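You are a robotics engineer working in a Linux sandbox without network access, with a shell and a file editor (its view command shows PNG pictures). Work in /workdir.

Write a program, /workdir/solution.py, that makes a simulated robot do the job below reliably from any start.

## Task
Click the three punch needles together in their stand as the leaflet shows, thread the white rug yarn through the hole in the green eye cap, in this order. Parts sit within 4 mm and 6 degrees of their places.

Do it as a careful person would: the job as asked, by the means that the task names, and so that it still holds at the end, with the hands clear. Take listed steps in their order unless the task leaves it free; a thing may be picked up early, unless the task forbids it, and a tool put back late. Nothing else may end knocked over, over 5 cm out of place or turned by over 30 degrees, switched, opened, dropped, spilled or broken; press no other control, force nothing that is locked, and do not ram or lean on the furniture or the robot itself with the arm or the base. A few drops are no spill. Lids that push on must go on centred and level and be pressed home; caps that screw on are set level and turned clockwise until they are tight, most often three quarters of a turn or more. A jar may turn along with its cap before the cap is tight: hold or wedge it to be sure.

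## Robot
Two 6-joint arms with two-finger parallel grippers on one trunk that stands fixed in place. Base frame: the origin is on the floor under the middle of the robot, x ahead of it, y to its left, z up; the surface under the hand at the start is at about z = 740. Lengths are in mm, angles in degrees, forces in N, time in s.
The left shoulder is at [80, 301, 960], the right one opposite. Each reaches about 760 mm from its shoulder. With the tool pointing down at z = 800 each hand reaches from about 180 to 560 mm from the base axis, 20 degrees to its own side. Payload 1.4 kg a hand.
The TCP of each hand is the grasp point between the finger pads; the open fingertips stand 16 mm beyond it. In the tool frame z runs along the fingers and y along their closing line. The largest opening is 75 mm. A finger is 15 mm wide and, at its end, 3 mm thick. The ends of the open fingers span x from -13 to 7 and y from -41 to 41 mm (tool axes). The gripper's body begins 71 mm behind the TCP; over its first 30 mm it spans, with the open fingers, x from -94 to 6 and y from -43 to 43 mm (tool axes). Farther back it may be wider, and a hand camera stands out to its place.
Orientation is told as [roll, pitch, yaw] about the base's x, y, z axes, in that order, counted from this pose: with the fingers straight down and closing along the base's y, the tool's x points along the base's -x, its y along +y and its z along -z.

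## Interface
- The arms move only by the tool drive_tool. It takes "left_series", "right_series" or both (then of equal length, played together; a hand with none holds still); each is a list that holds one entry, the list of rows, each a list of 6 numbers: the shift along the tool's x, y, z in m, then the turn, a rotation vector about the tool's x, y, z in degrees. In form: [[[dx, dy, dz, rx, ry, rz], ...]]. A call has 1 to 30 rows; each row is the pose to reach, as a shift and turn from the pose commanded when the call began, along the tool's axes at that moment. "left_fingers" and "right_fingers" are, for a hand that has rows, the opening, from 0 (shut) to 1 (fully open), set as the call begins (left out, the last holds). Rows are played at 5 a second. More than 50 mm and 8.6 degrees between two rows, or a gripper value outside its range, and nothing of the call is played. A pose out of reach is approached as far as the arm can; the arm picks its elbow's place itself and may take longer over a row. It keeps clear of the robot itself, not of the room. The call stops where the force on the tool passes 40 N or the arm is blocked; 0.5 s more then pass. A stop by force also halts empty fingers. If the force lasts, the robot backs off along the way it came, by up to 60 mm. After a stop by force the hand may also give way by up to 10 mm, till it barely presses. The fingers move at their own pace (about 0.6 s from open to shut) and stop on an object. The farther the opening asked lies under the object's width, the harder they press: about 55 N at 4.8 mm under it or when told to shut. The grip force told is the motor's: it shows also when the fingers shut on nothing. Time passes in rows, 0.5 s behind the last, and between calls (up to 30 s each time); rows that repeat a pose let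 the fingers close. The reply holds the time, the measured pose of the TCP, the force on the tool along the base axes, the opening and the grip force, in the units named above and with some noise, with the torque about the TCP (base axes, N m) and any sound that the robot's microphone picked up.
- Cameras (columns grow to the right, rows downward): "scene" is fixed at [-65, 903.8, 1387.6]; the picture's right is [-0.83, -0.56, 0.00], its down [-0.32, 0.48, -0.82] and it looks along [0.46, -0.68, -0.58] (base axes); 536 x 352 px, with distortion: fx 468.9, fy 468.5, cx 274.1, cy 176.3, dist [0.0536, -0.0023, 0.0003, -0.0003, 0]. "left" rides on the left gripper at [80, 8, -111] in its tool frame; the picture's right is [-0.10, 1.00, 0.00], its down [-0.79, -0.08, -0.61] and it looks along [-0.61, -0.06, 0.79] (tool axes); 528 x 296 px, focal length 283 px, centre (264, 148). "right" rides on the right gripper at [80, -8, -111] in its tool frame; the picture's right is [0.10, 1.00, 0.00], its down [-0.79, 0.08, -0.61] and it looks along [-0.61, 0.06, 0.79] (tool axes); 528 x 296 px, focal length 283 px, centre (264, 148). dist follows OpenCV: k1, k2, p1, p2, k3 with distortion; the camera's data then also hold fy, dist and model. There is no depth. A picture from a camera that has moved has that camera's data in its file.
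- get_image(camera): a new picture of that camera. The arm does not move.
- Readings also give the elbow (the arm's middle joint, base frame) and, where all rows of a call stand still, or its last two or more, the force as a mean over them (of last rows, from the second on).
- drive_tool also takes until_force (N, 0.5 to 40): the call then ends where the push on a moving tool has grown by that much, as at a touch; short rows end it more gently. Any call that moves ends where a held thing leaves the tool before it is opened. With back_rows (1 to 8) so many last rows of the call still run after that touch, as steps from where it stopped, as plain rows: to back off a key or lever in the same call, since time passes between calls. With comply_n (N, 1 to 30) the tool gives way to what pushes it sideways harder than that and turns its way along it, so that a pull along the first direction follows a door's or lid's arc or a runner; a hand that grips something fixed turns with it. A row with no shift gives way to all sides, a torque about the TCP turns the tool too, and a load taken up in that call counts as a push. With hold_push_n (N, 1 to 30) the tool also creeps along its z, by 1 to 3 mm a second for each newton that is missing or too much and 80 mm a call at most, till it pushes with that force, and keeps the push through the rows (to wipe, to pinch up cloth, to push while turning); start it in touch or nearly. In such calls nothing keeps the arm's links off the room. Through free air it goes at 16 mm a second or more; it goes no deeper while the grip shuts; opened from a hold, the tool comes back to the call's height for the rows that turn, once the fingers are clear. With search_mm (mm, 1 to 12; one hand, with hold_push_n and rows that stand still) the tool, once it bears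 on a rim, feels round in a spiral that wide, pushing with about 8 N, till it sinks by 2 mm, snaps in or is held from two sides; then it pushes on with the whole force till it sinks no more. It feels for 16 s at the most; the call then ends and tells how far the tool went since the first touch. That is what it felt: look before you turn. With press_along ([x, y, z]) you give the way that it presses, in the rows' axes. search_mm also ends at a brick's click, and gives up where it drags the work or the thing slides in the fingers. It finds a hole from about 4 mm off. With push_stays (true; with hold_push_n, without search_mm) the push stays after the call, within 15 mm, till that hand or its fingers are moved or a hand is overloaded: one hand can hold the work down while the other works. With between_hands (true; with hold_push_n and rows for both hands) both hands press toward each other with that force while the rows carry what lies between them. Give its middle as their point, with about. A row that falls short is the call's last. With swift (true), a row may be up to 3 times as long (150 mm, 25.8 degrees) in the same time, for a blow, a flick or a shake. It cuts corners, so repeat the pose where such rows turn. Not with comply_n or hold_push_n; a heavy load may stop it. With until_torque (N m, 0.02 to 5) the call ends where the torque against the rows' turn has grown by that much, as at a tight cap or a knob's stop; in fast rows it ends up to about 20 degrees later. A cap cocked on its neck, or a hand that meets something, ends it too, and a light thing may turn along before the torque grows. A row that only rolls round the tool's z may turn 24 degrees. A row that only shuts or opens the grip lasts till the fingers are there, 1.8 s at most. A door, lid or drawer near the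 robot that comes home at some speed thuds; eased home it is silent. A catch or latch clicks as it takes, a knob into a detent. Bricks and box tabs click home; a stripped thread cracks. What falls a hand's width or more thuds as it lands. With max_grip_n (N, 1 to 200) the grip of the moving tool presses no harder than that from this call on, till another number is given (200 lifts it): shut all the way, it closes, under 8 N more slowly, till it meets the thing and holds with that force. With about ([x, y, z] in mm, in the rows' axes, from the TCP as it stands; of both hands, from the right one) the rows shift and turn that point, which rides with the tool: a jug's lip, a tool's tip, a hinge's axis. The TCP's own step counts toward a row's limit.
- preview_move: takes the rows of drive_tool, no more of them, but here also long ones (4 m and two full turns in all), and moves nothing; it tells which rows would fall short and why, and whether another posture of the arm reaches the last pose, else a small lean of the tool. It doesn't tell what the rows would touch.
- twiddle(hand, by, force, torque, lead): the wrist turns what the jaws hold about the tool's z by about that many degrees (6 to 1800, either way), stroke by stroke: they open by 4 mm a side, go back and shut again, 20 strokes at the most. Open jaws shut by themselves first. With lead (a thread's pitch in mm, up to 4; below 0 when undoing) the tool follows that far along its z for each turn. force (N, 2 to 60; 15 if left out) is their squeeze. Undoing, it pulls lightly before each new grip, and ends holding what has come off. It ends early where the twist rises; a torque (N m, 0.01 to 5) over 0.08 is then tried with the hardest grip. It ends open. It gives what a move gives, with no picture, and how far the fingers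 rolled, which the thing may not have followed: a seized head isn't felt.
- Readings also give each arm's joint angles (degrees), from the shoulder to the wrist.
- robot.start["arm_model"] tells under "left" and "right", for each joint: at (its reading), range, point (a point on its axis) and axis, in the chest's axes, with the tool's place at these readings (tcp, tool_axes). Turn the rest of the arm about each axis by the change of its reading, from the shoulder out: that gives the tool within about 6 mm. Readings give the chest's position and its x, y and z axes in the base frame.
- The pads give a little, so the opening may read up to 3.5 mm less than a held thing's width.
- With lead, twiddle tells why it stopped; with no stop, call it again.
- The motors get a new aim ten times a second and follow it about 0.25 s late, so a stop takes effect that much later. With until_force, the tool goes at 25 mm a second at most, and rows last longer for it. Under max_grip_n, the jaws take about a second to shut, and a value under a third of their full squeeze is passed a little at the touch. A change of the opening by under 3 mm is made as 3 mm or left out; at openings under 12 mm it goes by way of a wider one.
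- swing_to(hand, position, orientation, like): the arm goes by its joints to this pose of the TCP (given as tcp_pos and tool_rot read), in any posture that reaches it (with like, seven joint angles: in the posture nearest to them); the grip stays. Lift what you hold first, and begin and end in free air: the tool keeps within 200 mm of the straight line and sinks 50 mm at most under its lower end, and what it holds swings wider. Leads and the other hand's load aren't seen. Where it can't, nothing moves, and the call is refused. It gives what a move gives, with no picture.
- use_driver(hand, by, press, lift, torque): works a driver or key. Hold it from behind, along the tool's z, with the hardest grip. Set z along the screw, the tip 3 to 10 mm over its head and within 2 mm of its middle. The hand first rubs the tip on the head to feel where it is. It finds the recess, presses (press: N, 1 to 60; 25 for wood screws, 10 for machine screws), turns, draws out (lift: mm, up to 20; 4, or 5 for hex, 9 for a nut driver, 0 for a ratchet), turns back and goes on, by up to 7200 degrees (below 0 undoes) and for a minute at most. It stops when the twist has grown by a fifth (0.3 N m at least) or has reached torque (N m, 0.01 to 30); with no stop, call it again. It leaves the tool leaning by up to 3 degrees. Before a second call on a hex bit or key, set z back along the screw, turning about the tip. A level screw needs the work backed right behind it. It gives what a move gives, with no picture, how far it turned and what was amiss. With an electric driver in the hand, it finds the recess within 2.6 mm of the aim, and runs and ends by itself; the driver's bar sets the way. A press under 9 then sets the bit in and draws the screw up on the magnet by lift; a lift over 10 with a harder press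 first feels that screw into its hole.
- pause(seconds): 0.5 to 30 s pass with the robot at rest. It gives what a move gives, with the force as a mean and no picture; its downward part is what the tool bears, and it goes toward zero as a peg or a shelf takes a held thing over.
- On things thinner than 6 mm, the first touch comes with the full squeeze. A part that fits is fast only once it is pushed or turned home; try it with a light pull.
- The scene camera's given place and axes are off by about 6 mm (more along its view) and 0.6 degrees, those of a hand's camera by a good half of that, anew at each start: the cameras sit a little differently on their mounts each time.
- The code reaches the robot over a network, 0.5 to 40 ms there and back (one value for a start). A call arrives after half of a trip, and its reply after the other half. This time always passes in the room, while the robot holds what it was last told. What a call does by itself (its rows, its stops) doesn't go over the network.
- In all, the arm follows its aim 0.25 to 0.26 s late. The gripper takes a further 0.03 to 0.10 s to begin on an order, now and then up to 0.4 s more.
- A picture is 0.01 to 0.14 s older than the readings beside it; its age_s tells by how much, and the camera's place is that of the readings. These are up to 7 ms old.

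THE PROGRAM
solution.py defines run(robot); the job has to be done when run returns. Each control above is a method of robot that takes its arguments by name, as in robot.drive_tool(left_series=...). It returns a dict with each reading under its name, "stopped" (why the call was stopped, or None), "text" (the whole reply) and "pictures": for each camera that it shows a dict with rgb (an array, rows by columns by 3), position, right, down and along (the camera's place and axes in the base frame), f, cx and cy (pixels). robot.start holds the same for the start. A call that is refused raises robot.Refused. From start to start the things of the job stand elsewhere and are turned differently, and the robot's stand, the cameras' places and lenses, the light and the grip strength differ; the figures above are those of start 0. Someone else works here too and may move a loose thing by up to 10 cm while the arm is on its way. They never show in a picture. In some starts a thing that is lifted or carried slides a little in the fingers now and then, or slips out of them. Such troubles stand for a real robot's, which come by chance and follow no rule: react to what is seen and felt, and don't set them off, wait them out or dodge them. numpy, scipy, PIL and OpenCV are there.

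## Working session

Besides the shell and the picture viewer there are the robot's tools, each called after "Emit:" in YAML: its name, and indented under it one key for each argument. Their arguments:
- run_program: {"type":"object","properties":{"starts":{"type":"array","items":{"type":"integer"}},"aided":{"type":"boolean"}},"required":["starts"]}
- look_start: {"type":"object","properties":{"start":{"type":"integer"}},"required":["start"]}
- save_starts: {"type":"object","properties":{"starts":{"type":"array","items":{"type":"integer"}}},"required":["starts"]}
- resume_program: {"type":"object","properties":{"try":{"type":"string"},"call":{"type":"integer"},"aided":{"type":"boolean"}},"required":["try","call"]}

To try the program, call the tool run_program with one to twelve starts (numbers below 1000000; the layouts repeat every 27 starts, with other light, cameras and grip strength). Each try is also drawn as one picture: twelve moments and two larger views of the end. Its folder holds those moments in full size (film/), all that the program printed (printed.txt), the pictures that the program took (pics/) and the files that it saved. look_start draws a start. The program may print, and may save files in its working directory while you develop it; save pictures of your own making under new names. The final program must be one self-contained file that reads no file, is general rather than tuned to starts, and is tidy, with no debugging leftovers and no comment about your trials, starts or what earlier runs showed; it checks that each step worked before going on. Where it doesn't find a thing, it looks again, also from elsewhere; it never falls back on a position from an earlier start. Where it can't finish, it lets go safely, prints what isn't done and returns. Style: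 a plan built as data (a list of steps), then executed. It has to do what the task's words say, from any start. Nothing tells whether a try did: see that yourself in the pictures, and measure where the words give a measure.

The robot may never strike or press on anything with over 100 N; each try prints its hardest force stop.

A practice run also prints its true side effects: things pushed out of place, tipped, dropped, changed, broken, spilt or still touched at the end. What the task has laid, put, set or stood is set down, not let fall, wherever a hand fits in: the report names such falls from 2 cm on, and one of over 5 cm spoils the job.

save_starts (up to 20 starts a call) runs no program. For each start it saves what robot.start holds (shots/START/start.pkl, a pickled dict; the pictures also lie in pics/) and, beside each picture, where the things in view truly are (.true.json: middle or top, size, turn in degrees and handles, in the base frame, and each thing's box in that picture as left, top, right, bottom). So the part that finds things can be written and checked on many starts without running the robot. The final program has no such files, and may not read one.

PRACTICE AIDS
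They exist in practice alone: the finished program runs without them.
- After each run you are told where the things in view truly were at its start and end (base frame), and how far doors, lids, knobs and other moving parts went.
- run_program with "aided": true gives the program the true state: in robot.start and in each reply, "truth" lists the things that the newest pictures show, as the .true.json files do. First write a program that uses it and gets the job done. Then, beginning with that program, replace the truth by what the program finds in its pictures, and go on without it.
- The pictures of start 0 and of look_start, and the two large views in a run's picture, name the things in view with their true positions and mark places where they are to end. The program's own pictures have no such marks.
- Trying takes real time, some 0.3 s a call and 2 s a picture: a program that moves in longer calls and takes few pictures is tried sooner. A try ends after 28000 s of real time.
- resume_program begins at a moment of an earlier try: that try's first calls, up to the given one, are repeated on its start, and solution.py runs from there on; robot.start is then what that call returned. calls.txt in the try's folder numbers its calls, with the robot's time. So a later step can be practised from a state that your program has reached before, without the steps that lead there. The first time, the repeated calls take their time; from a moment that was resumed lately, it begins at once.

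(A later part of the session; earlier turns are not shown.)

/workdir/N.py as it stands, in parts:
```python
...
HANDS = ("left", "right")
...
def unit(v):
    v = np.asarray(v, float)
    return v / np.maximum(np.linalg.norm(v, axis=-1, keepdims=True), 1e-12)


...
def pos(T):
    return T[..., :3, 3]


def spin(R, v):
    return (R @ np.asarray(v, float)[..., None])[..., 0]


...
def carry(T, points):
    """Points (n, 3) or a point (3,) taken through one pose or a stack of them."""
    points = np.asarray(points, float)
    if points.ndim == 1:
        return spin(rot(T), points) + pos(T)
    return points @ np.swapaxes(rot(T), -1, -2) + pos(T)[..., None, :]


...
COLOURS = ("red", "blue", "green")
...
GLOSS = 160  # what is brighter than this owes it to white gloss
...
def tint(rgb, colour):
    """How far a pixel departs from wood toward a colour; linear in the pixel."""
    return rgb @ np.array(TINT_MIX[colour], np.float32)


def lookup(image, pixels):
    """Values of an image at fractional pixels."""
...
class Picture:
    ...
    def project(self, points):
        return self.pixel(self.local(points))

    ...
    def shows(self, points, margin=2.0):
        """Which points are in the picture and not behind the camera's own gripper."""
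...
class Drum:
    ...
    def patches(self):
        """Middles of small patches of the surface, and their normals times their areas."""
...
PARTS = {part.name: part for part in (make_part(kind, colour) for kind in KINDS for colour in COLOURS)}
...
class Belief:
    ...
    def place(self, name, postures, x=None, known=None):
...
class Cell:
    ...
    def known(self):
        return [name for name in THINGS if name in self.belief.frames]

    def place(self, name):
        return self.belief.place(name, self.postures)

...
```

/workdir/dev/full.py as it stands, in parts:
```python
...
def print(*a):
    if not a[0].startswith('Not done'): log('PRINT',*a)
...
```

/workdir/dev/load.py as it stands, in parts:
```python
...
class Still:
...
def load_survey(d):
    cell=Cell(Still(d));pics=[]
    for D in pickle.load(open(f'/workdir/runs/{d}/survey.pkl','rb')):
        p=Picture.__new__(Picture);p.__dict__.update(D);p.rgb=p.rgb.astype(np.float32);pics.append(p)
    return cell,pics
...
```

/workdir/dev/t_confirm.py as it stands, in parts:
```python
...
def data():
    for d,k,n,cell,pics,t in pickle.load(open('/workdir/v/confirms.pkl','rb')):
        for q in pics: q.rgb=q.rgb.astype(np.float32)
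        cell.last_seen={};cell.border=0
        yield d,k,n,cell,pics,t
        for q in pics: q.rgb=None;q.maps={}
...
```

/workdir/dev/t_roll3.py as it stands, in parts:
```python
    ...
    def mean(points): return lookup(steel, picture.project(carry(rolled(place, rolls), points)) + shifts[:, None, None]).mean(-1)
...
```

View /workdir/v/m.png

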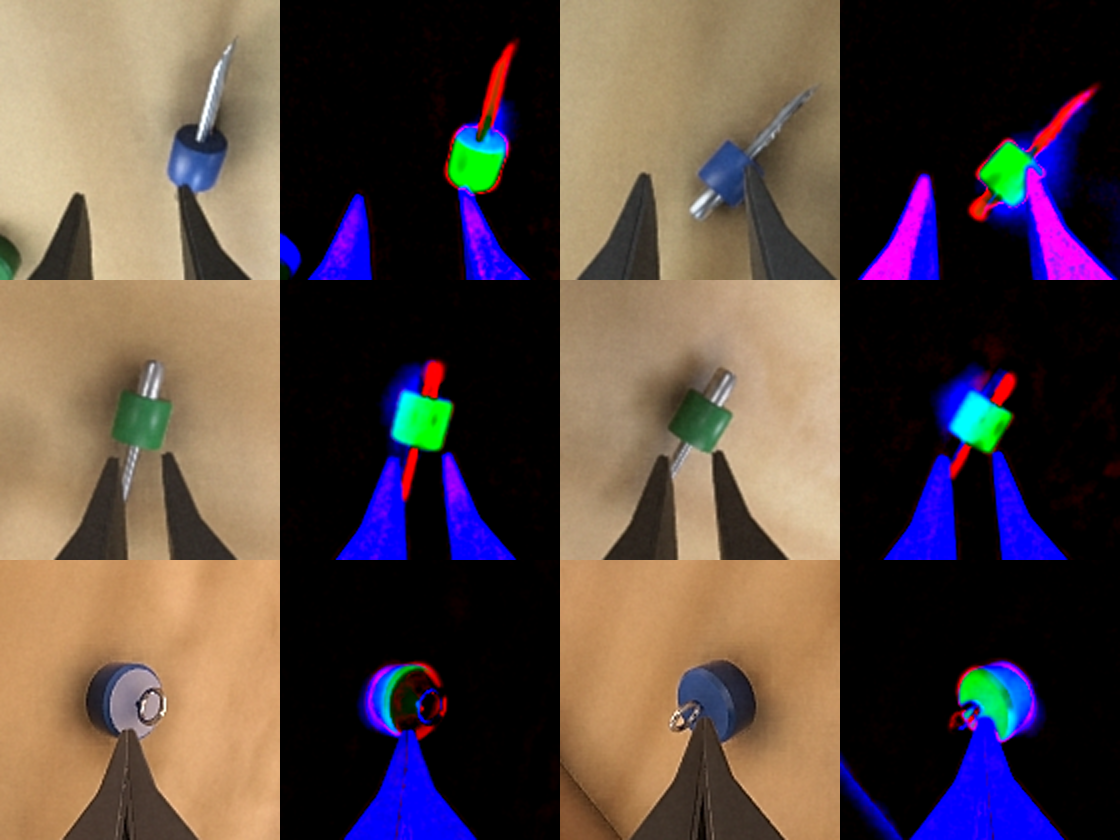

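```bash
cd /workdir && sed -n 1,175p src/p3_sight.py; sed -n 198,320p src/p3_sight.py
```

```text
# ---------------------------------------------------------------- pictures and outlines

COLOURS = ("red", "blue", "green")
TINT_MIX = {"red": (1, -1.75, 0.75), "green": (-0.7, 1, -0.3), "blue": (-0.74, -0.26, 1),
            "grey": (-1, 0, 1), "black": (-1, -0.3, 0.5)}
TINT_LEVEL = {"red": 0.30, "green": 0.16, "blue": 0.22}
GLOSS = 160  # what is brighter than this owes it to white gloss
EDGE_NOISE, EDGE_SHIFT, EDGE_SWELL = 0.45, 0.12, 0.35


def tint(rgb, colour):
    """How far a pixel departs from wood toward a colour; linear in the pixel."""
    return rgb @ np.array(TINT_MIX[colour], np.float32)


def lookup(image, pixels):
    """Values of an image at fractional pixels."""
    flat = np.asarray(pixels, np.float32).reshape(-1, 2)
    padded = np.zeros((-(-len(flat) // 256) * 256, 2), np.float32)
    padded[:len(flat)] = flat
    values = cv2.remap(image, padded.reshape(-1, 256, 2), None, cv2.INTER_LINEAR, borderMode=cv2.BORDER_REPLICATE)
    return values.reshape((len(padded),) + image.shape[2:])[:len(flat)].reshape(np.shape(pixels)[:-1] + image.shape[2:])


class Picture:
    """One camera picture with its lens; camera axes are right, down, along."""

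    def __init__(self, data, camera):
        self.camera = camera
        self.rgb = np.asarray(data["rgb"], np.float32)
        self.f = np.array([data["f"], data.get("fy", data["f"])], float)
        self.centre = np.array([data["cx"], data["cy"]], float) - 0.5
        if "dist" in data:
            K = np.array([[self.f[0], 0, self.centre[0]], [0, self.f[1], self.centre[1]], [0, 0, 1]])
            self.rgb = cv2.undistort(self.rgb, K, np.array(data["dist"], float))
        u, _, vt = np.linalg.svd(np.column_stack([data["right"], data["down"], data["along"]]))
        self.told = pose(u @ vt, data["position"])
        self.place = self.told
        self.size = np.array(self.rgb.shape[1::-1])
        self.postures, self.gap, self.screens, self.maps = {}, 0.0, [], {}
        self.found, self.missed = {}, []

    def pixel(self, points):
        """Pixels of points in the camera's frame."""
        return points[..., :2] / np.maximum(points[..., 2:], 1.0) * self.f + self.centre

    def local(self, points):
        return (points - pos(self.place)) @ rot(self.place)

    def project(self, points):
        return self.pixel(self.local(points))

    def ray(self, pixels):
        """Unit directions in the base frame."""
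        xy = (np.asarray(pixels, float) - self.centre) / self.f
        return unit(np.concatenate([xy, np.ones_like(xy[..., :1])], -1)) @ rot(self.place).T

    def on_level(self, pixels, height):
        d, eye = self.ray(pixels), pos(self.place)
        return eye + d * ((height - eye[2]) / np.minimum(d[..., 2], -1e-3))[..., None]

    def shows(self, points, margin=2.0):
        """Which points are in the picture and not behind the camera's own gripper."""
        points = self.local(points)
        uv = self.pixel(points)
        seen = (points[..., 2] > 20) & (uv > margin).all(-1) & (uv < self.size - 1 - margin).all(-1)
        for planes in self.screens:
            seen &= ~behind(planes, points)
        return seen

    def likeness(self, colour):
        """For each pixel, from 0 to 1, how much it looks like a colour."""
        if colour not in self.maps:
            rgb = cv2.GaussianBlur(self.rgb, (0, 0), 0.6)
            bright = np.minimum(rgb.max(-1), GLOSS if colour in COLOURS else 255) + 25
            share = tint(rgb, colour) / bright
            if colour == "grey":
                around = cv2.medianBlur(np.clip(-255 * share, 25, 255).astype(np.uint8), 21) / np.float32(255)
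                value = 1.25 * (1 - (rgb.max(-1) - rgb.min(-1)) / bright / around)
            elif colour == "black":
                value = (150 - bright) / 50
            else:
                if colour == "red":
                    share = np.minimum(share, 1.5 * (rgb[..., 0] - rgb[..., 2]) / bright)
                value = share / TINT_LEVEL[colour] / 2
            self.maps[colour] = np.clip(value, 0, 1).astype(np.float32)
        return self.maps[colour]

    def sample(self, colour, points):
        return lookup(self.likeness(colour), self.project(points))

    def blobs(self, colour):
        """Centre and area of each patch of a colour."""
        mask = cv2.morphologyEx((self.likeness(colour) > 0.5).astype(np.uint8), cv2.MORPH_CLOSE, np.ones((3, 3)))
        count, _, stats, centres = cv2.connectedComponentsWithStats(mask)
        return [(centres[i], stats[i, 4]) for i in range(1, count) if stats[i, 4] >= 8]


def behind(planes, points):
    """Whether the lines from the origin to the points pass through a convex body."""
    rate = points @ planes[:, :3].T
    limit = -planes[:, 3] / np.where(np.abs(rate) < 1e-9, 1e-9, rate)
    return np.where(rate < 0, limit, 0).max(-1) < np.minimum(np.where(rate >= 0, limit, 1).min(-1), 1)


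def gripper_screens(mount, gap):
    """The fingers and their rail as convex bodies in the frame of their camera."""
    finger = np.array([(6.5, 0, 16), (-9, 0, 16), (6.5, 3.2, 16), (-9, 3.2, 16), (-43, 0, -35), (8, 0, -48),
                       (8, 21.5, -48), (-50, 18, -42), (-94, 0, -63), (-94, 23, -63), (8, 0, -63), (8, 23, -63)])
    bodies = [(finger + [0, gap / 2 - 0.3, 0]) * [1, side, 1] for side in (-1, 1)]
    bodies.append(np.array(list(itertools.product((-94, 9), (-max(44, gap / 2 + 24), max(44, gap / 2 + 24)), (-57, -95)))))
    return [np.unique(ConvexHull(carry(inverse(mount), body)).equations.round(5), axis=0) for body in bodies]


def hidden_by(shapes, eye, points):
    """Which points have one of the shapes between them and the eye."""
    hidden = np.zeros(len(points), bool)
    if len(points):
        way = unit(eye - points)
        samples = points[:, None] + way[:, None] * np.geomspace(2, 220, 26)[:, None]
        for shape in shapes:
            centre, size = shape.bounds()
            along = np.maximum(np.sum((centre - points) * way, -1), 0)
            near = norm(points + along[:, None] * way - centre) < size
            if near.any():
                hidden[near] |= shape.distance(samples[near]).min(-1) < -0.4
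    return hidden


@dataclass
class Drum:
    """A coloured cylinder about a thing's z: solid, a band, a rod or a flat disc."""
    colour: str
    low: float
    high: float
    radius: float
    kind: str = "solid"
    at: tuple = (0.0, 0.0)
    slants: tuple = (0, 180)  # the angles from its axis under which its outline can be relied on
    bare: bool = False  # the colour lies round it and not on it
    bevel: float = 0.0

    def outline(self, eye):
        """Points and tangents of the colour's border seen from eye, and points inside it."""
        origin = np.array([*self.at, 0.0])
        eye = eye - origin
        facing = math.degrees(math.atan2(eye[1], eye[0]))
        half = math.degrees(math.acos(min(1.0, self.radius / max(math.hypot(eye[0], eye[1]), 1e-6))))
        angles = facing + np.arange(-174.0, 180, 12)
        front = np.abs(angles - facing) < half
        points, tangents = [np.zeros((0, 3))], [np.zeros((0, 3))]
        steep = abs(eye[2]) > math.hypot(eye[0], eye[1])
        for z, sign in ((self.high, 1), (self.low, -1)):
            if self.kind == "disc":
                keep = np.full(len(angles), sign > 0)
            elif self.kind == "solid" and sign * (eye[2] - z) > 0:
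                keep = ~front
            else:
                keep = front & (self.kind != "rod")
            points.append(heading(angles[keep]) * (self.radius - self.bevel * (not steep)) + (z - sign * self.bevel * steep) * UP)
            tangents.append(heading(angles[keep] + 90))
        if self.high - self.low > 2 and half > 15:
            heights = np.linspace(self.low, self.high, 2 + max(2, int((self.high - self.low) / 2.2)))[1:-1]
            for side in (-half, half):
                points.append(heading(facing + side) * self.radius + heights[:, None] * UP)
                tangents.append(np.tile(UP, (len(heights), 1)))
        count = None if self.slants[0] <= angle_between(eye, UP) <= self.slants[1] else 0
        points, tangents = np.vstack(points)[:count], np.vstack(tangents)[:count]
        inside = np.where(tangents[:, 2:] > 0, points * UP, (self.low + self.high) / 2 * UP)
        if self.kind == "band":
            inside += 0.9 * points * [1, 1, 0] * (tangents[:, 2:] == 0)
        if self.bare:
            inside = 2 * points - inside
        return points + origin, tangents, inside + origin

    def outline(self, eye):
        return self.points, self.tangents, self.inside


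def finger_seam(gap):
    """The edges of the two fingers that their camera sees against the table, in the tool frame."""
    tip, heel, pad = (5.6, 0, 14.9), (-8.1, 0, 14.9), (-41.2, 0, -35)
    outer, kink, root = (5.6, 2.35, 14.9), (7.6, 6.1, -14.4), (7.4, 20.5, -48)
    lines = [(outer, kink, 6, (0, -1, 0)), (kink, root, 10, (0, -1, 0)), (tip, outer, 2, (0, 0, -1))]
    if gap > 30:
        lines += [(tip, heel, 3, (0, 1, -1)), (heel, pad, 12, (0, 1, 0))]
    rows = []
    for side, (a, b, count, inward) in itertools.product((-1, 1), lines):
        way = np.subtract(b, a)
        for point in a + np.linspace(0, 1, count + 2)[1:-1, None] * way + [0, gap / 2, 0]:
            rows.append(np.array([point, unit(way), point + inward]) * [1, side, 1])
    return Seam("black", *np.swapaxes(rows, 0, 1))


def steepest_fall(profiles, steps, span):
    """Where each profile falls most steeply, to a fraction of a pixel, and by how much."""
    smooth = ndimage.gaussian_filter1d(profiles, 1.2, axis=1, mode="nearest")
    fall = -np.gradient(smooth, axis=1)
    score = np.where(np.abs(steps) <= span, fall * (1 - 0.3 * (steps / span) ** 2), -1e9)
    peak = score.argmax(1)
    rows = np.arange(len(peak))[:, None]
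    near = np.clip(peak[:, None] + np.arange(-4, 5), 0, len(steps) - 1)
    weight = np.maximum(fall[rows, near] - 0.35 * fall[rows, peak[:, None]], 0) + 1e-9
    where = np.sum(weight * steps[near], 1) / weight.sum(1)
    return where, smooth[rows[:, 0], near[:, 0]] - smooth[rows[:, 0], near[:, -1]]


class Edges:
    """Where one picture shows the outline of a thing, looked for within span pixels of a guessed place."""

    def __init__(self, picture, place, pieces, span, shapes=()):
        self.picture = picture
        outlines = [piece.outline(carry(inverse(place), pos(picture.place))) for piece in pieces]
        points, tangents, inside = (np.vstack(part) for part in zip(*outlines))
        owner = np.repeat(np.arange(len(pieces)), [len(outline[0]) for outline in outlines])
        beside = carry(place, points + 1.2 * unit(points - inside))
        seen = picture.shows(carry(place, points), 3) & picture.shows(beside, 1)
        seen[seen] = ~hidden_by(shapes, pos(picture.place), carry(place, points[seen]))
        points, tangents, inside, owner = points[seen], tangents[seen], inside[seen], owner[seen]
        uv = picture.project(carry(place, points))
        normals = unit(picture.project(carry(place, points + 0.1 * tangents)) - uv)[:, ::-1] * [1, -1]
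        normals *= np.sign(np.sum(normals * (uv - picture.project(carry(place, inside))), -1))[:, None]
        steps = np.arange(-span - 3, span + 3.01, 0.5)
        where, good = np.zeros(len(uv)), np.zeros(len(uv), bool)
        for k in np.unique(owner):
            own, colour = owner == k, pieces[k].colour
            rgb = lookup(picture.rgb, uv[own, None] + steps[:, None] * normals[own, None])
            where[own], drop = steepest_fall(tint(rgb, colour), steps, span)
            within = uv[own, None] + (where[own, None, None] - [[0.7], [2]]) * normals[own, None]
            good[own] = ((drop > 4 + 0.07 * lookup(picture.rgb, within[:, 1]).max(-1))
                         & (lookup(picture.likeness(colour), within).max(-1) > 0.25))
        self.looked = len(points)
        self.plain = int(np.sum(good | np.array([piece.colour in COLOURS for piece in pieces])[owner]))
        self.points, self.normals, self.owner = points[good], normals[good], np.eye(len(pieces))[owner[good]]
        self.offsets = (np.sum(uv * normals, -1) + where)[good]

    def misses(self, place):
        return np.sum(self.picture.project(carry(place, self.points)) * self.normals, -1) - self.offsets

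    def hits(self, place):
        return int(np.sum(np.abs(self.misses(place)) < 1.1))

    def equations(self, place, scale):
        """Information and pull on a nudge of the thing; errors common to its edges are allowed for."""
        relative = inverse(self.picture.place) @ place
        X, miss = carry(relative, self.points), self.misses(place)
        slope = self.normals * self.picture.f / X[:, 2:]
        slope = np.column_stack([slope, -np.sum(slope * X[:, :2], -1) / X[:, 2]]) @ rot(relative)
        J = np.hstack([slope, np.radians(np.cross(self.points, slope)),
                       EDGE_SHIFT * self.normals, EDGE_SWELL * self.owner])
        weight = 1 / (1 + (miss / scale) ** 2) ** 2 / EDGE_NOISE**2
        H, g = J.T @ (J * weight[:, None]), -J.T @ (weight * miss)
        gain = H[:6, 6:] @ np.linalg.inv(H[6:, 6:] + np.eye(len(g) - 6))
        return H[:6, :6] - gain @ H[6:, :6], g[:6] - gain @ g[6:]


def rough_fit(picture, place, drums, reach):
    """A place shifted across the view, by so many pixels at most, to where its drums best cover their colours."""
    shifts = np.array(list(itertools.product(np.linspace(-reach, reach, 1 + 2 * int(reach / 1.5)), repeat=2)))
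    fit = -norm(shifts) / 50
    for drum in drums:
        points, _, inside = (carry(place, part) for part in drum.outline(carry(inverse(place), pos(picture.place))))
        seen = picture.shows(points)
        if drum.colour in COLOURS and seen.any():
            uv = picture.project(points[seen])
            out = 1.5 * unit(uv - picture.project(inside[seen]))
            fit += np.subtract(*(lookup(picture.likeness(drum.colour), uv + step + shifts[:, None]) for step in (-out, out))).sum(1)
    return shifted(place, rot(picture.place)[:, :2] @ (shifts[fit.argmax()] / picture.f) * picture.local(pos(place))[2])


def information(*spreads):
    return np.diag(1 / np.square(np.array(spreads, float)))


def fit_outline(trace, guess, prior, spans):
    """Refine a place; trace(place, span) gives a list of Edges and prior is the information on the guess."""
    place, traced = guess, []
    for span in spans:
        traced = trace(place, span)
        for scale in (span, max(span / 2, 1.2), max(span / 3, 1.2)):
            H, g = (sum(part) for part in zip(*(edges.equations(place, scale) for edges in traced)))
            place = place @ nudge(np.linalg.solve(H + prior, g - prior @ offset_of(guess, place)))
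    return place, traced


class Sighting:
    """A thing's pose in a camera's frame as one picture tells it."""

    def __init__(self, edges, place):
        H, g = edges.equations(place, 1.2)
        values, vectors = np.linalg.eigh(H)
        values = np.sqrt(np.maximum(values, 1e-7))
        self.root, self.aim = (vectors * values).T, vectors.T @ g / values
        self.relative = inverse(edges.picture.place) @ place
        self.hits, self.looked = edges.hits(place), edges.plain

    def residuals(self, relative):
        return offset_of(self.relative, relative) @ self.root.T - self.aim
```

```bash
cd /workdir && cat > dev/t_cast.py <<'EOF'
from t_confirm import *
import collections
R=collections.defaultdict(list)
for d,k,n,cell,pics,t in data():
    if n not in cell.known(): continue
    for p in pics:
        P=cell.place(n);part=PARTS[n];pts,ar=part.drums[0].patches();pts=carry(P,pts);f=np.sum(spin(P[:3,:3],unit(ar))*unit(pos(p.place)-pts),-1)>.3
        uv=p.project(pts[f&p.shows(pts)])
        fing=p.rgb[200:290][(p.rgb[200:290].max(-1)<95)]
        fc=np.median(fing,0);wood=np.median(p.rgb[:150].reshape(-1,3),0)
        if len(uv)<5: continue
        c=lookup(p.rgb,uv);sh=tint(c,part.colour)/(np.minimum(c.max(-1),GLOSS)+25)
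        R[(d[4:],p.camera)].append((part.colour,np.median(sh),fc/fc[1],wood/wood[1],fc[1],wood[1]))
for key,v in sorted(R.items()):
    print(key,'finger',np.median([x[2] for x in v],0)[[0,2]],np.std([x[2] for x in v],0)[[0,2]],'wood',np.median([x[3] for x in v],0)[[0,2]],int(np.median([x[5] for x in v])),*[(c[0],np.percentile([x[1] for x in v if x[0]==c] or [0],[25,50]).round(2).tolist()) for c in COLOURS])
EOF
export OMP_NUM_THREADS=1 OPENBLAS_NUM_THREADS=1; cd dev; timeout 550 python3 t_cast.py 2>&1 | cut -c1-220
```

```text
('start1', 'left') finger [1.14 0.89] [0.13 0.05] wood [1.21 0.72] 151 ('r', [0.56, 0.6]) ('b', [0.14, 0.32]) ('g', [0.29, 0.4])
('start1', 'right') finger [1.13 0.89] [0.01 0.02] wood [1.23 0.71] 123 ('r', [0.56, 0.57]) ('b', [0.0, 0.0]) ('g', [0.0, 0.0])
('start10', 'left') finger [1.1  0.95] [0.09 0.06] wood [1.2  0.76] 156 ('r', [0.0, 0.0]) ('b', [0.19, 0.46]) ('g', [0.03, 0.24])
('start10', 'right') finger [1.07 0.99] [0.06 0.06] wood [1.18 0.73] 158 ('r', [0.48, 0.59]) ('b', [0.0, 0.0]) ('g', [0.0, 0.0])
('start11', 'left') finger [1.14 0.92] [0.03 0.02] wood [1.21 0.73] 138 ('r', [0.5, 0.5]) ('b', [0.3, 0.33]) ('g', [0.35, 0.35])
('start11', 'right') finger [1.06 0.97] [0.03 0.04] wood [1.18 0.76] 159 ('r', [0.48, 0.5]) ('b', [0.0, 0.0]) ('g', [0.0, 0.0])
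('start14', 'left') finger [1.06 0.92] [0.03 0.03] wood [1.18 0.71] 162 ('r', [0.49, 0.54]) ('b', [0.38, 0.39]) ('g', [0.35, 0.36])
('start15', 'left') finger [1.17 0.9 ] [0.06 0.05] wood [1.26 0.73] 136 ('r', [0.44, 0.54]) ('b', [-0.01, 0.4]) ('g', [0.34, 0.39])
('start16', 'left') finger [1.09 0.91] [0.03 0.04] wood [1.19 0.71] 162 ('r', [0.47, 0.49]) ('b', [0.37, 0.41]) ('g', [0.29, 0.37])
('start16', 'right') finger [1.07 0.96] [0.03 0.04] wood [1.18 0.73] 157 ('r', [0.6, 0.62]) ('b', [0.52, 0.53]) ('g', [0.0, 0.0])
('start17', 'left') finger [1.18 0.84] [0.05 0.06] wood [1.24 0.7 ] 138 ('r', [0.52, 0.56]) ('b', [0.33, 0.38]) ('g', [0.27, 0.33])
('start17', 'right') finger [1.14 0.92] [0.02 0.03] wood [1.28 0.69] 138 ('r', [0.0, 0.0]) ('b', [0.48, 0.48]) ('g', [0.39, 0.4])
('start18', 'left') finger [1.16 0.84] [0.07 0.06] wood [1.2  0.72] 149 ('r', [0.42, 0.49]) ('b', [0.3, 0.43]) ('g', [0.37, 0.42])
('start18', 'right') finger [1.13 0.86] [0.01 0.01] wood [1.18 0.74] 137 ('r', [0.0, 0.0]) ('b', [0.45, 0.48]) ('g', [0.0, 0.0])
('start2', 'left') finger [1.02 0.98] [0.1  0.05] wood [1.13 0.75] 135 ('r', [0.53, 0.54]) ('b', [0.33, 0.48]) ('g', [0.27, 0.39])
('start2', 'right') finger [1.06 0.97] [0.04 0.04] wood [1.17 0.77] 157 ('r', [0.64, 0.64]) ('b', [0.53, 0.53]) ('g', [0.29, 0.36])
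('start20', 'left') finger [1.14 0.94] [0.06 0.06] wood [1.21 0.73] 150 ('r', [0.4, 0.61]) ('b', [0.25, 0.41]) ('g', [0.34, 0.38])
('start21', 'left') finger [1.1  0.94] [0.06 0.04] wood [1.21 0.73] 137 ('r', [0.53, 0.6]) ('b', [0.39, 0.43]) ('g', [0.04, 0.29])
('start21', 'right') finger [1.11 0.95] [0.04 0.05] wood [1.2  0.75] 151 ('r', [0.0, 0.0]) ('b', [0.5, 0.52]) ('g', [0.4, 0.43])
('start23', 'left') finger [1.26 0.85] [0.06 0.04] wood [1.34 0.66] 136 ('r', [0.47, 0.48]) ('b', [0.17, 0.22]) ('g', [0.31, 0.34])
('start26', 'left') finger [1.14 0.91] [0.05 0.05] wood [1.23 0.72] 132 ('r', [0.53, 0.55]) ('b', [0.31, 0.39]) ('g', [0.27, 0.38])
('start4', 'left') finger [1.18 0.88] [0.05 0.05] wood [1.29 0.69] 113 ('r', [0.23, 0.4]) ('b', [0.36, 0.41]) ('g', [0.31, 0.33])
('start4', 'right') finger [1.15 0.88] [0. 0.] wood [1.25 0.68] 114 ('r', [0.0, 0.0]) ('b', [0.0, 0.0]) ('g', [0.42, 0.42])
('start7', 'left') finger [1.18 0.84] [0.07 0.05] wood [1.3  0.68] 108 ('r', [0.53, 0.56]) ('b', [0.32, 0.41]) ('g', [0.29, 0.31])
('start7', 'right') finger [1.17 0.86] [0.02 0.04] wood [1.23 0.68] 160 ('r', [0.0, 0.0]) ('b', [0.26, 0.33]) ('g', [0.0, 0.0])
('start8', 'left') finger [1.14 0.94] [0.08 0.05] wood [1.2  0.77] 135 ('r', [0.5, 0.57]) ('b', [0.36, 0.44]) ('g', [0.33, 0.34])
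('start9', 'left') finger [1.19 0.92] [0.05 0.05] wood [1.27 0.72] 155 ('r', [0.52, 0.58]) ('b', [0.31, 0.44]) ('g', [0.19, 0.26])
('start9', 'right') finger [1.17 0.94] [0.03 0.01] wood [1.22 0.73] 150 ('r', [0.0, 0.0]) ('b', [0.0, 0.0]) ('g', [0.3, 0.33])
```

```bash
cd /workdir && cat > dev/t_cast2.py <<'EOF'
from ck import *
def wood(rgb):
    px=rgb.reshape(-1,3).astype(float);ch=px/(px[:,1:2]+1e-3);ok=(px[:,1]>70)&(px[:,0]<250)&(abs(ch[:,0]-1.25)<.2)&(abs(ch[:,2]-.71)<.13)
    return np.median(ch[ok],0),ok.mean()
if __name__=='__main__':
  ims=[]
  for d in sorted(x for x in os.listdir('/workdir/runs') if x[:3] in ('033','035')):
    st=Still(d).start;cell,pics=load_survey(d)
    print(d,*[(wood(st['pictures'][h]['rgb'])[0][[0,2]].round(2).tolist(),wood(st['pictures'][h]['rgb'])[1].round(2).item(),np.median([wood(p.rgb)[0] for p in pics if p.camera==h],0)[[0,2]].round(2).tolist()) for h in HANDS])
EOF
export OMP_NUM_THREADS=1 OPENBLAS_NUM_THREADS=1; cd dev; timeout 550 python3 t_cast2.py 2>&1 | cut -c1-220
```

```text
033_start1 ([1.22, 0.72], 0.29, [1.21, 0.72]) ([1.23, 0.7], 0.5, [1.22, 0.71])
033_start18 ([1.2, 0.72], 0.41, [1.2, 0.72]) ([1.16, 0.75], 0.46, [1.17, 0.74])
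033_start2 ([1.11, 0.78], 0.54, [1.12, 0.76]) ([1.17, 0.77], 0.49, [1.16, 0.78])
033_start4 ([1.26, 0.69], 0.59, [1.28, 0.69]) ([1.24, 0.69], 0.47, [1.24, 0.69])
033_start7 ([1.26, 0.66], 0.59, [1.27, 0.66]) ([1.22, 0.69], 0.57, [1.22, 0.7])
033_start9 ([1.27, 0.73], 0.38, [1.26, 0.73]) ([1.2, 0.76], 0.49, [1.2, 0.76])
035_start1 ([1.22, 0.72], 0.29, [1.22, 0.72]) ([1.23, 0.7], 0.5, [1.22, 0.71])
035_start10 ([1.18, 0.78], 0.65, [1.21, 0.75]) ([1.2, 0.74], 0.5, [1.19, 0.74])
035_start11 ([1.21, 0.74], 0.54, [1.22, 0.74]) ([1.19, 0.75], 0.53, [1.18, 0.76])
035_start14 ([1.17, 0.73], 0.66, [1.17, 0.73]) ([1.16, 0.73], 0.56, [1.16, 0.74])
035_start15 ([1.24, 0.73], 0.59, [1.24, 0.73]) ([1.25, 0.73], 0.57, [1.25, 0.74])
035_start16 ([1.19, 0.72], 0.64, [1.19, 0.72]) ([1.17, 0.75], 0.57, [1.17, 0.74])
035_start17 ([1.25, 0.7], 0.48, [1.25, 0.7]) ([1.28, 0.7], 0.53, [1.28, 0.7])
035_start20 ([1.22, 0.73], 0.61, [1.22, 0.74]) ([1.25, 0.73], 0.44, [1.25, 0.74])
035_start21 ([1.21, 0.74], 0.64, [1.2, 0.74]) ([1.2, 0.75], 0.51, [1.2, 0.76])
035_start23 ([1.34, 0.66], 0.55, [1.33, 0.67]) ([1.2, 0.73], 0.52, [1.2, 0.73])
035_start26 ([1.22, 0.72], 0.6, [1.22, 0.72]) ([1.21, 0.73], 0.53, [1.2, 0.73])
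035_start8 ([1.19, 0.77], 0.51, [1.2, 0.77]) ([1.16, 0.79], 0.33, [1.16, 0.79])
```

```bash
cd /workdir && cat runs/03[345]_*/log.txt | grep PRINT | sed 's/\(red\|blue\|green\) //g; s/\(left\|right\) //' | sort | uniq -c | sort -rn | cut -c1-150; for d in runs/03[345]_*; do grep -H -i "thud" $d/log.txt $d/calls.txt 2>/dev/null | head -3 | cut -c1-200; done; head -c 600 runs/035_start1/calls.txt
```

```text
     22 PRINT Could not put the point in its place: no hand can get at the point
     21 PRINT Could not push the yarn into the eye: the yarn has slipped in the fingers
     15 PRINT While clearing the hand: there is no place to lay the cap
     15 PRINT While clearing the hand: the right arm stopped short
     13 PRINT Could not take the end of the yarn: the end of the yarn cannot be taken
      6 PRINT Could not put the point in its place: the point does not go on
      5 PRINT Could not take the end of the yarn: the end of the yarn is not where it was
      5 PRINT Could not put the point in its place: the point is not to be found
      5 PRINT Could not put the handle in its place: no hand can get at the handle
      5 PRINT Could not put the cap in its place: the arm stopped short
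      4 PRINT Could not take the end of the yarn: the end of the yarn is not to be found
      4 PRINT Could not take the end of the yarn: the arm stopped short
      4 PRINT Could not put the point in its place: something is in the way of the hand
      4 PRINT Could not put the handle in its place: the handle is not to be found
      4 PRINT Could not put the cap in its place: the cap is not where it was
      2 PRINT Could not put the point in its place: the arm stopped short
      2 PRINT Could not put the point in its place: the arm cannot reach there
      2 PRINT Could not put the handle in its place: the handle does not sit in the fingers as it did
      2 PRINT Could not put the handle in its place: something is in the way of the hand
      2 PRINT Could not put the cap in its place: the fingers did not shut on the cap
      2 PRINT Could not push the yarn into the eye: no free way for the arm
      2 PRINT Could not look the table over: the arm stopped short
      2 PRINT Could not lay the cap handy: the cap is not to be found
      2 PRINT Could not draw the yarn through the eye: the yarn has come out of the eye
      1 PRINT While clearing the hand: no free way for the right arm
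      1 PRINT Could not take the end of the yarn: something is in the way of the hand
      1 PRINT Could not put the point in its place: the point is not where it should be
      1 PRINT Could not put the point in its place: the fingers did not shut on the point
      1 PRINT Could not put the point in its place: no hand can both take and seat the point
      1 PRINT Could not put the handle in its place: the handle is not where it should be
      1 PRINT Could not put the handle in its place: the fingers did not shut on the handle
      1 PRINT Could not put the handle in its place: the arm stopped short
      1 PRINT Could not put the cap in its place: the cap is not to be found
      1 PRINT Could not push the yarn into the eye: the arm stopped short
      1 PRINT Could not look the table over: the stand is not to be found
      1 PRINT Could not draw the yarn through the eye: the arm stopped short
      1 PRINT Could not draw the yarn through the eye: something is in the way of the hand
      1 PRINT Could not draw the yarn through the eye: no free way for the arm
      1 PRINT Could not check the threaded eye: the eye of the cap does not come square
1 3.1 s drive_tool
2 4.4 s drive_tool
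3 9.0 s drive_tool
4 10.1 s drive_tool
5 13.6 s drive_tool
6 13.6 s get_image
7 16.6 s drive_tool
8 16.6 s get_image
9 21.1 s drive_tool
10 21.1 s get_image
11 27.6 s drive_tool
12 31.0 s drive_tool
13 31.0 s get_image
14 33.7 s drive_tool
15 33.7 s get_image
16 40.2 s drive_tool
17 41.1 s drive_tool
18 44.9 s drive_tool
19 44.9 s get_image
20 48.6 s drive_tool
21 48.6 s get_image
22 51.7 s drive_tool
23 51.8 s get_image
24 54.9 s drive_tool
25 54.9 s get_image
26 56.8 s drive_tool
27 56.8 s get_image
28 61.0 s drive_tool
29 61.0 s get_image
30 67.3 s driv
```

```bash
cd /workdir && for d in runs/035_*; do echo -n "$d: "; grep -E "eye error|>square_eye|>check_eye" $d/log.txt | sed 's/ *>square_eye \(.\)[a-z]* cap.*/|\1/; s/ *eye error//; s/ *>check_eye.*/#/' | tr '\n' ' '; echo; done | cut -c1-260; grep -n "def show_line\|def checkpoint\|def restore" -A12 dev/rec.py | head -60
```

```text
runs/035_start1: 
runs/035_start10: 
runs/035_start11: 
runs/035_start14: 
runs/035_start15: |b  0.0 |r  -1.5 |g  -1.5 # |g  0.0 
runs/035_start16: |b  1.5 |g  -7.5  -0.0 |r  3.0  1.5 
runs/035_start17: |b  -0.0 |r  -0.0 |g  1.5 # |g  3.0  1.5 
runs/035_start20: |g  3.0  0.0 |b  -0.0 |r  1.5 
runs/035_start21: |b  0.0 |g  1.5 |r  0.0 # |g  -34.5  -12.0  -1.5 
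runs/035_start23: |r  -0.0 |b  0.0 |g  1.5 # |g  -0.0 
runs/035_start26: |b  -1.5 |g  -0.0 |r  1.5 
runs/035_start8: |b  -0.0 |g  -1.5 |r  -0.0 
23:def checkpoint(cell,name,extra=None):
24-    with open(f'ck_{name}.pkl','wb') as f: Pick(f).dump((cell.robot.n,cell,extra))
25-    log('checkpoint',name,'call',cell.robot.n)
26:def restore(robot,path):
27-    u=Unpick(open(path,'rb'));u.robot=robot;n,cell,extra=u.load()
28-    if robot is not None: robot.n=n
29-    return cell,extra
30-def tname(n): return 'needle stand' if n=='stand' else n.replace(' point',' needle point').replace(' handle',' needle handle').replace(' cap',' eye cap')
31-def centre_of(name,T):
32-    if name=='stand': return carry(T,[0,0,-23])
33-    st=THINGS[name].stages;return carry(T,[0,0,(st[:,0].min()+st[:,1].max())/2])
34-def overlay(cell,p,scale=2):
35-    im=cv2.resize(np.clip(p.rgb,0,255).astype(np.uint8),None,fx=scale,fy=scale,interpolation=cv2.INTER_CUBIC)
36-    for n in cell.known():
37-        T=cell.belief.place(n,p.postures)
38-        P=np.vstack([d.outline(carry(inverse(T),pos(p.place)))[0] for d in THINGS[n].drums]);P=carry(T,P);P=P[p.shows(P)]
```

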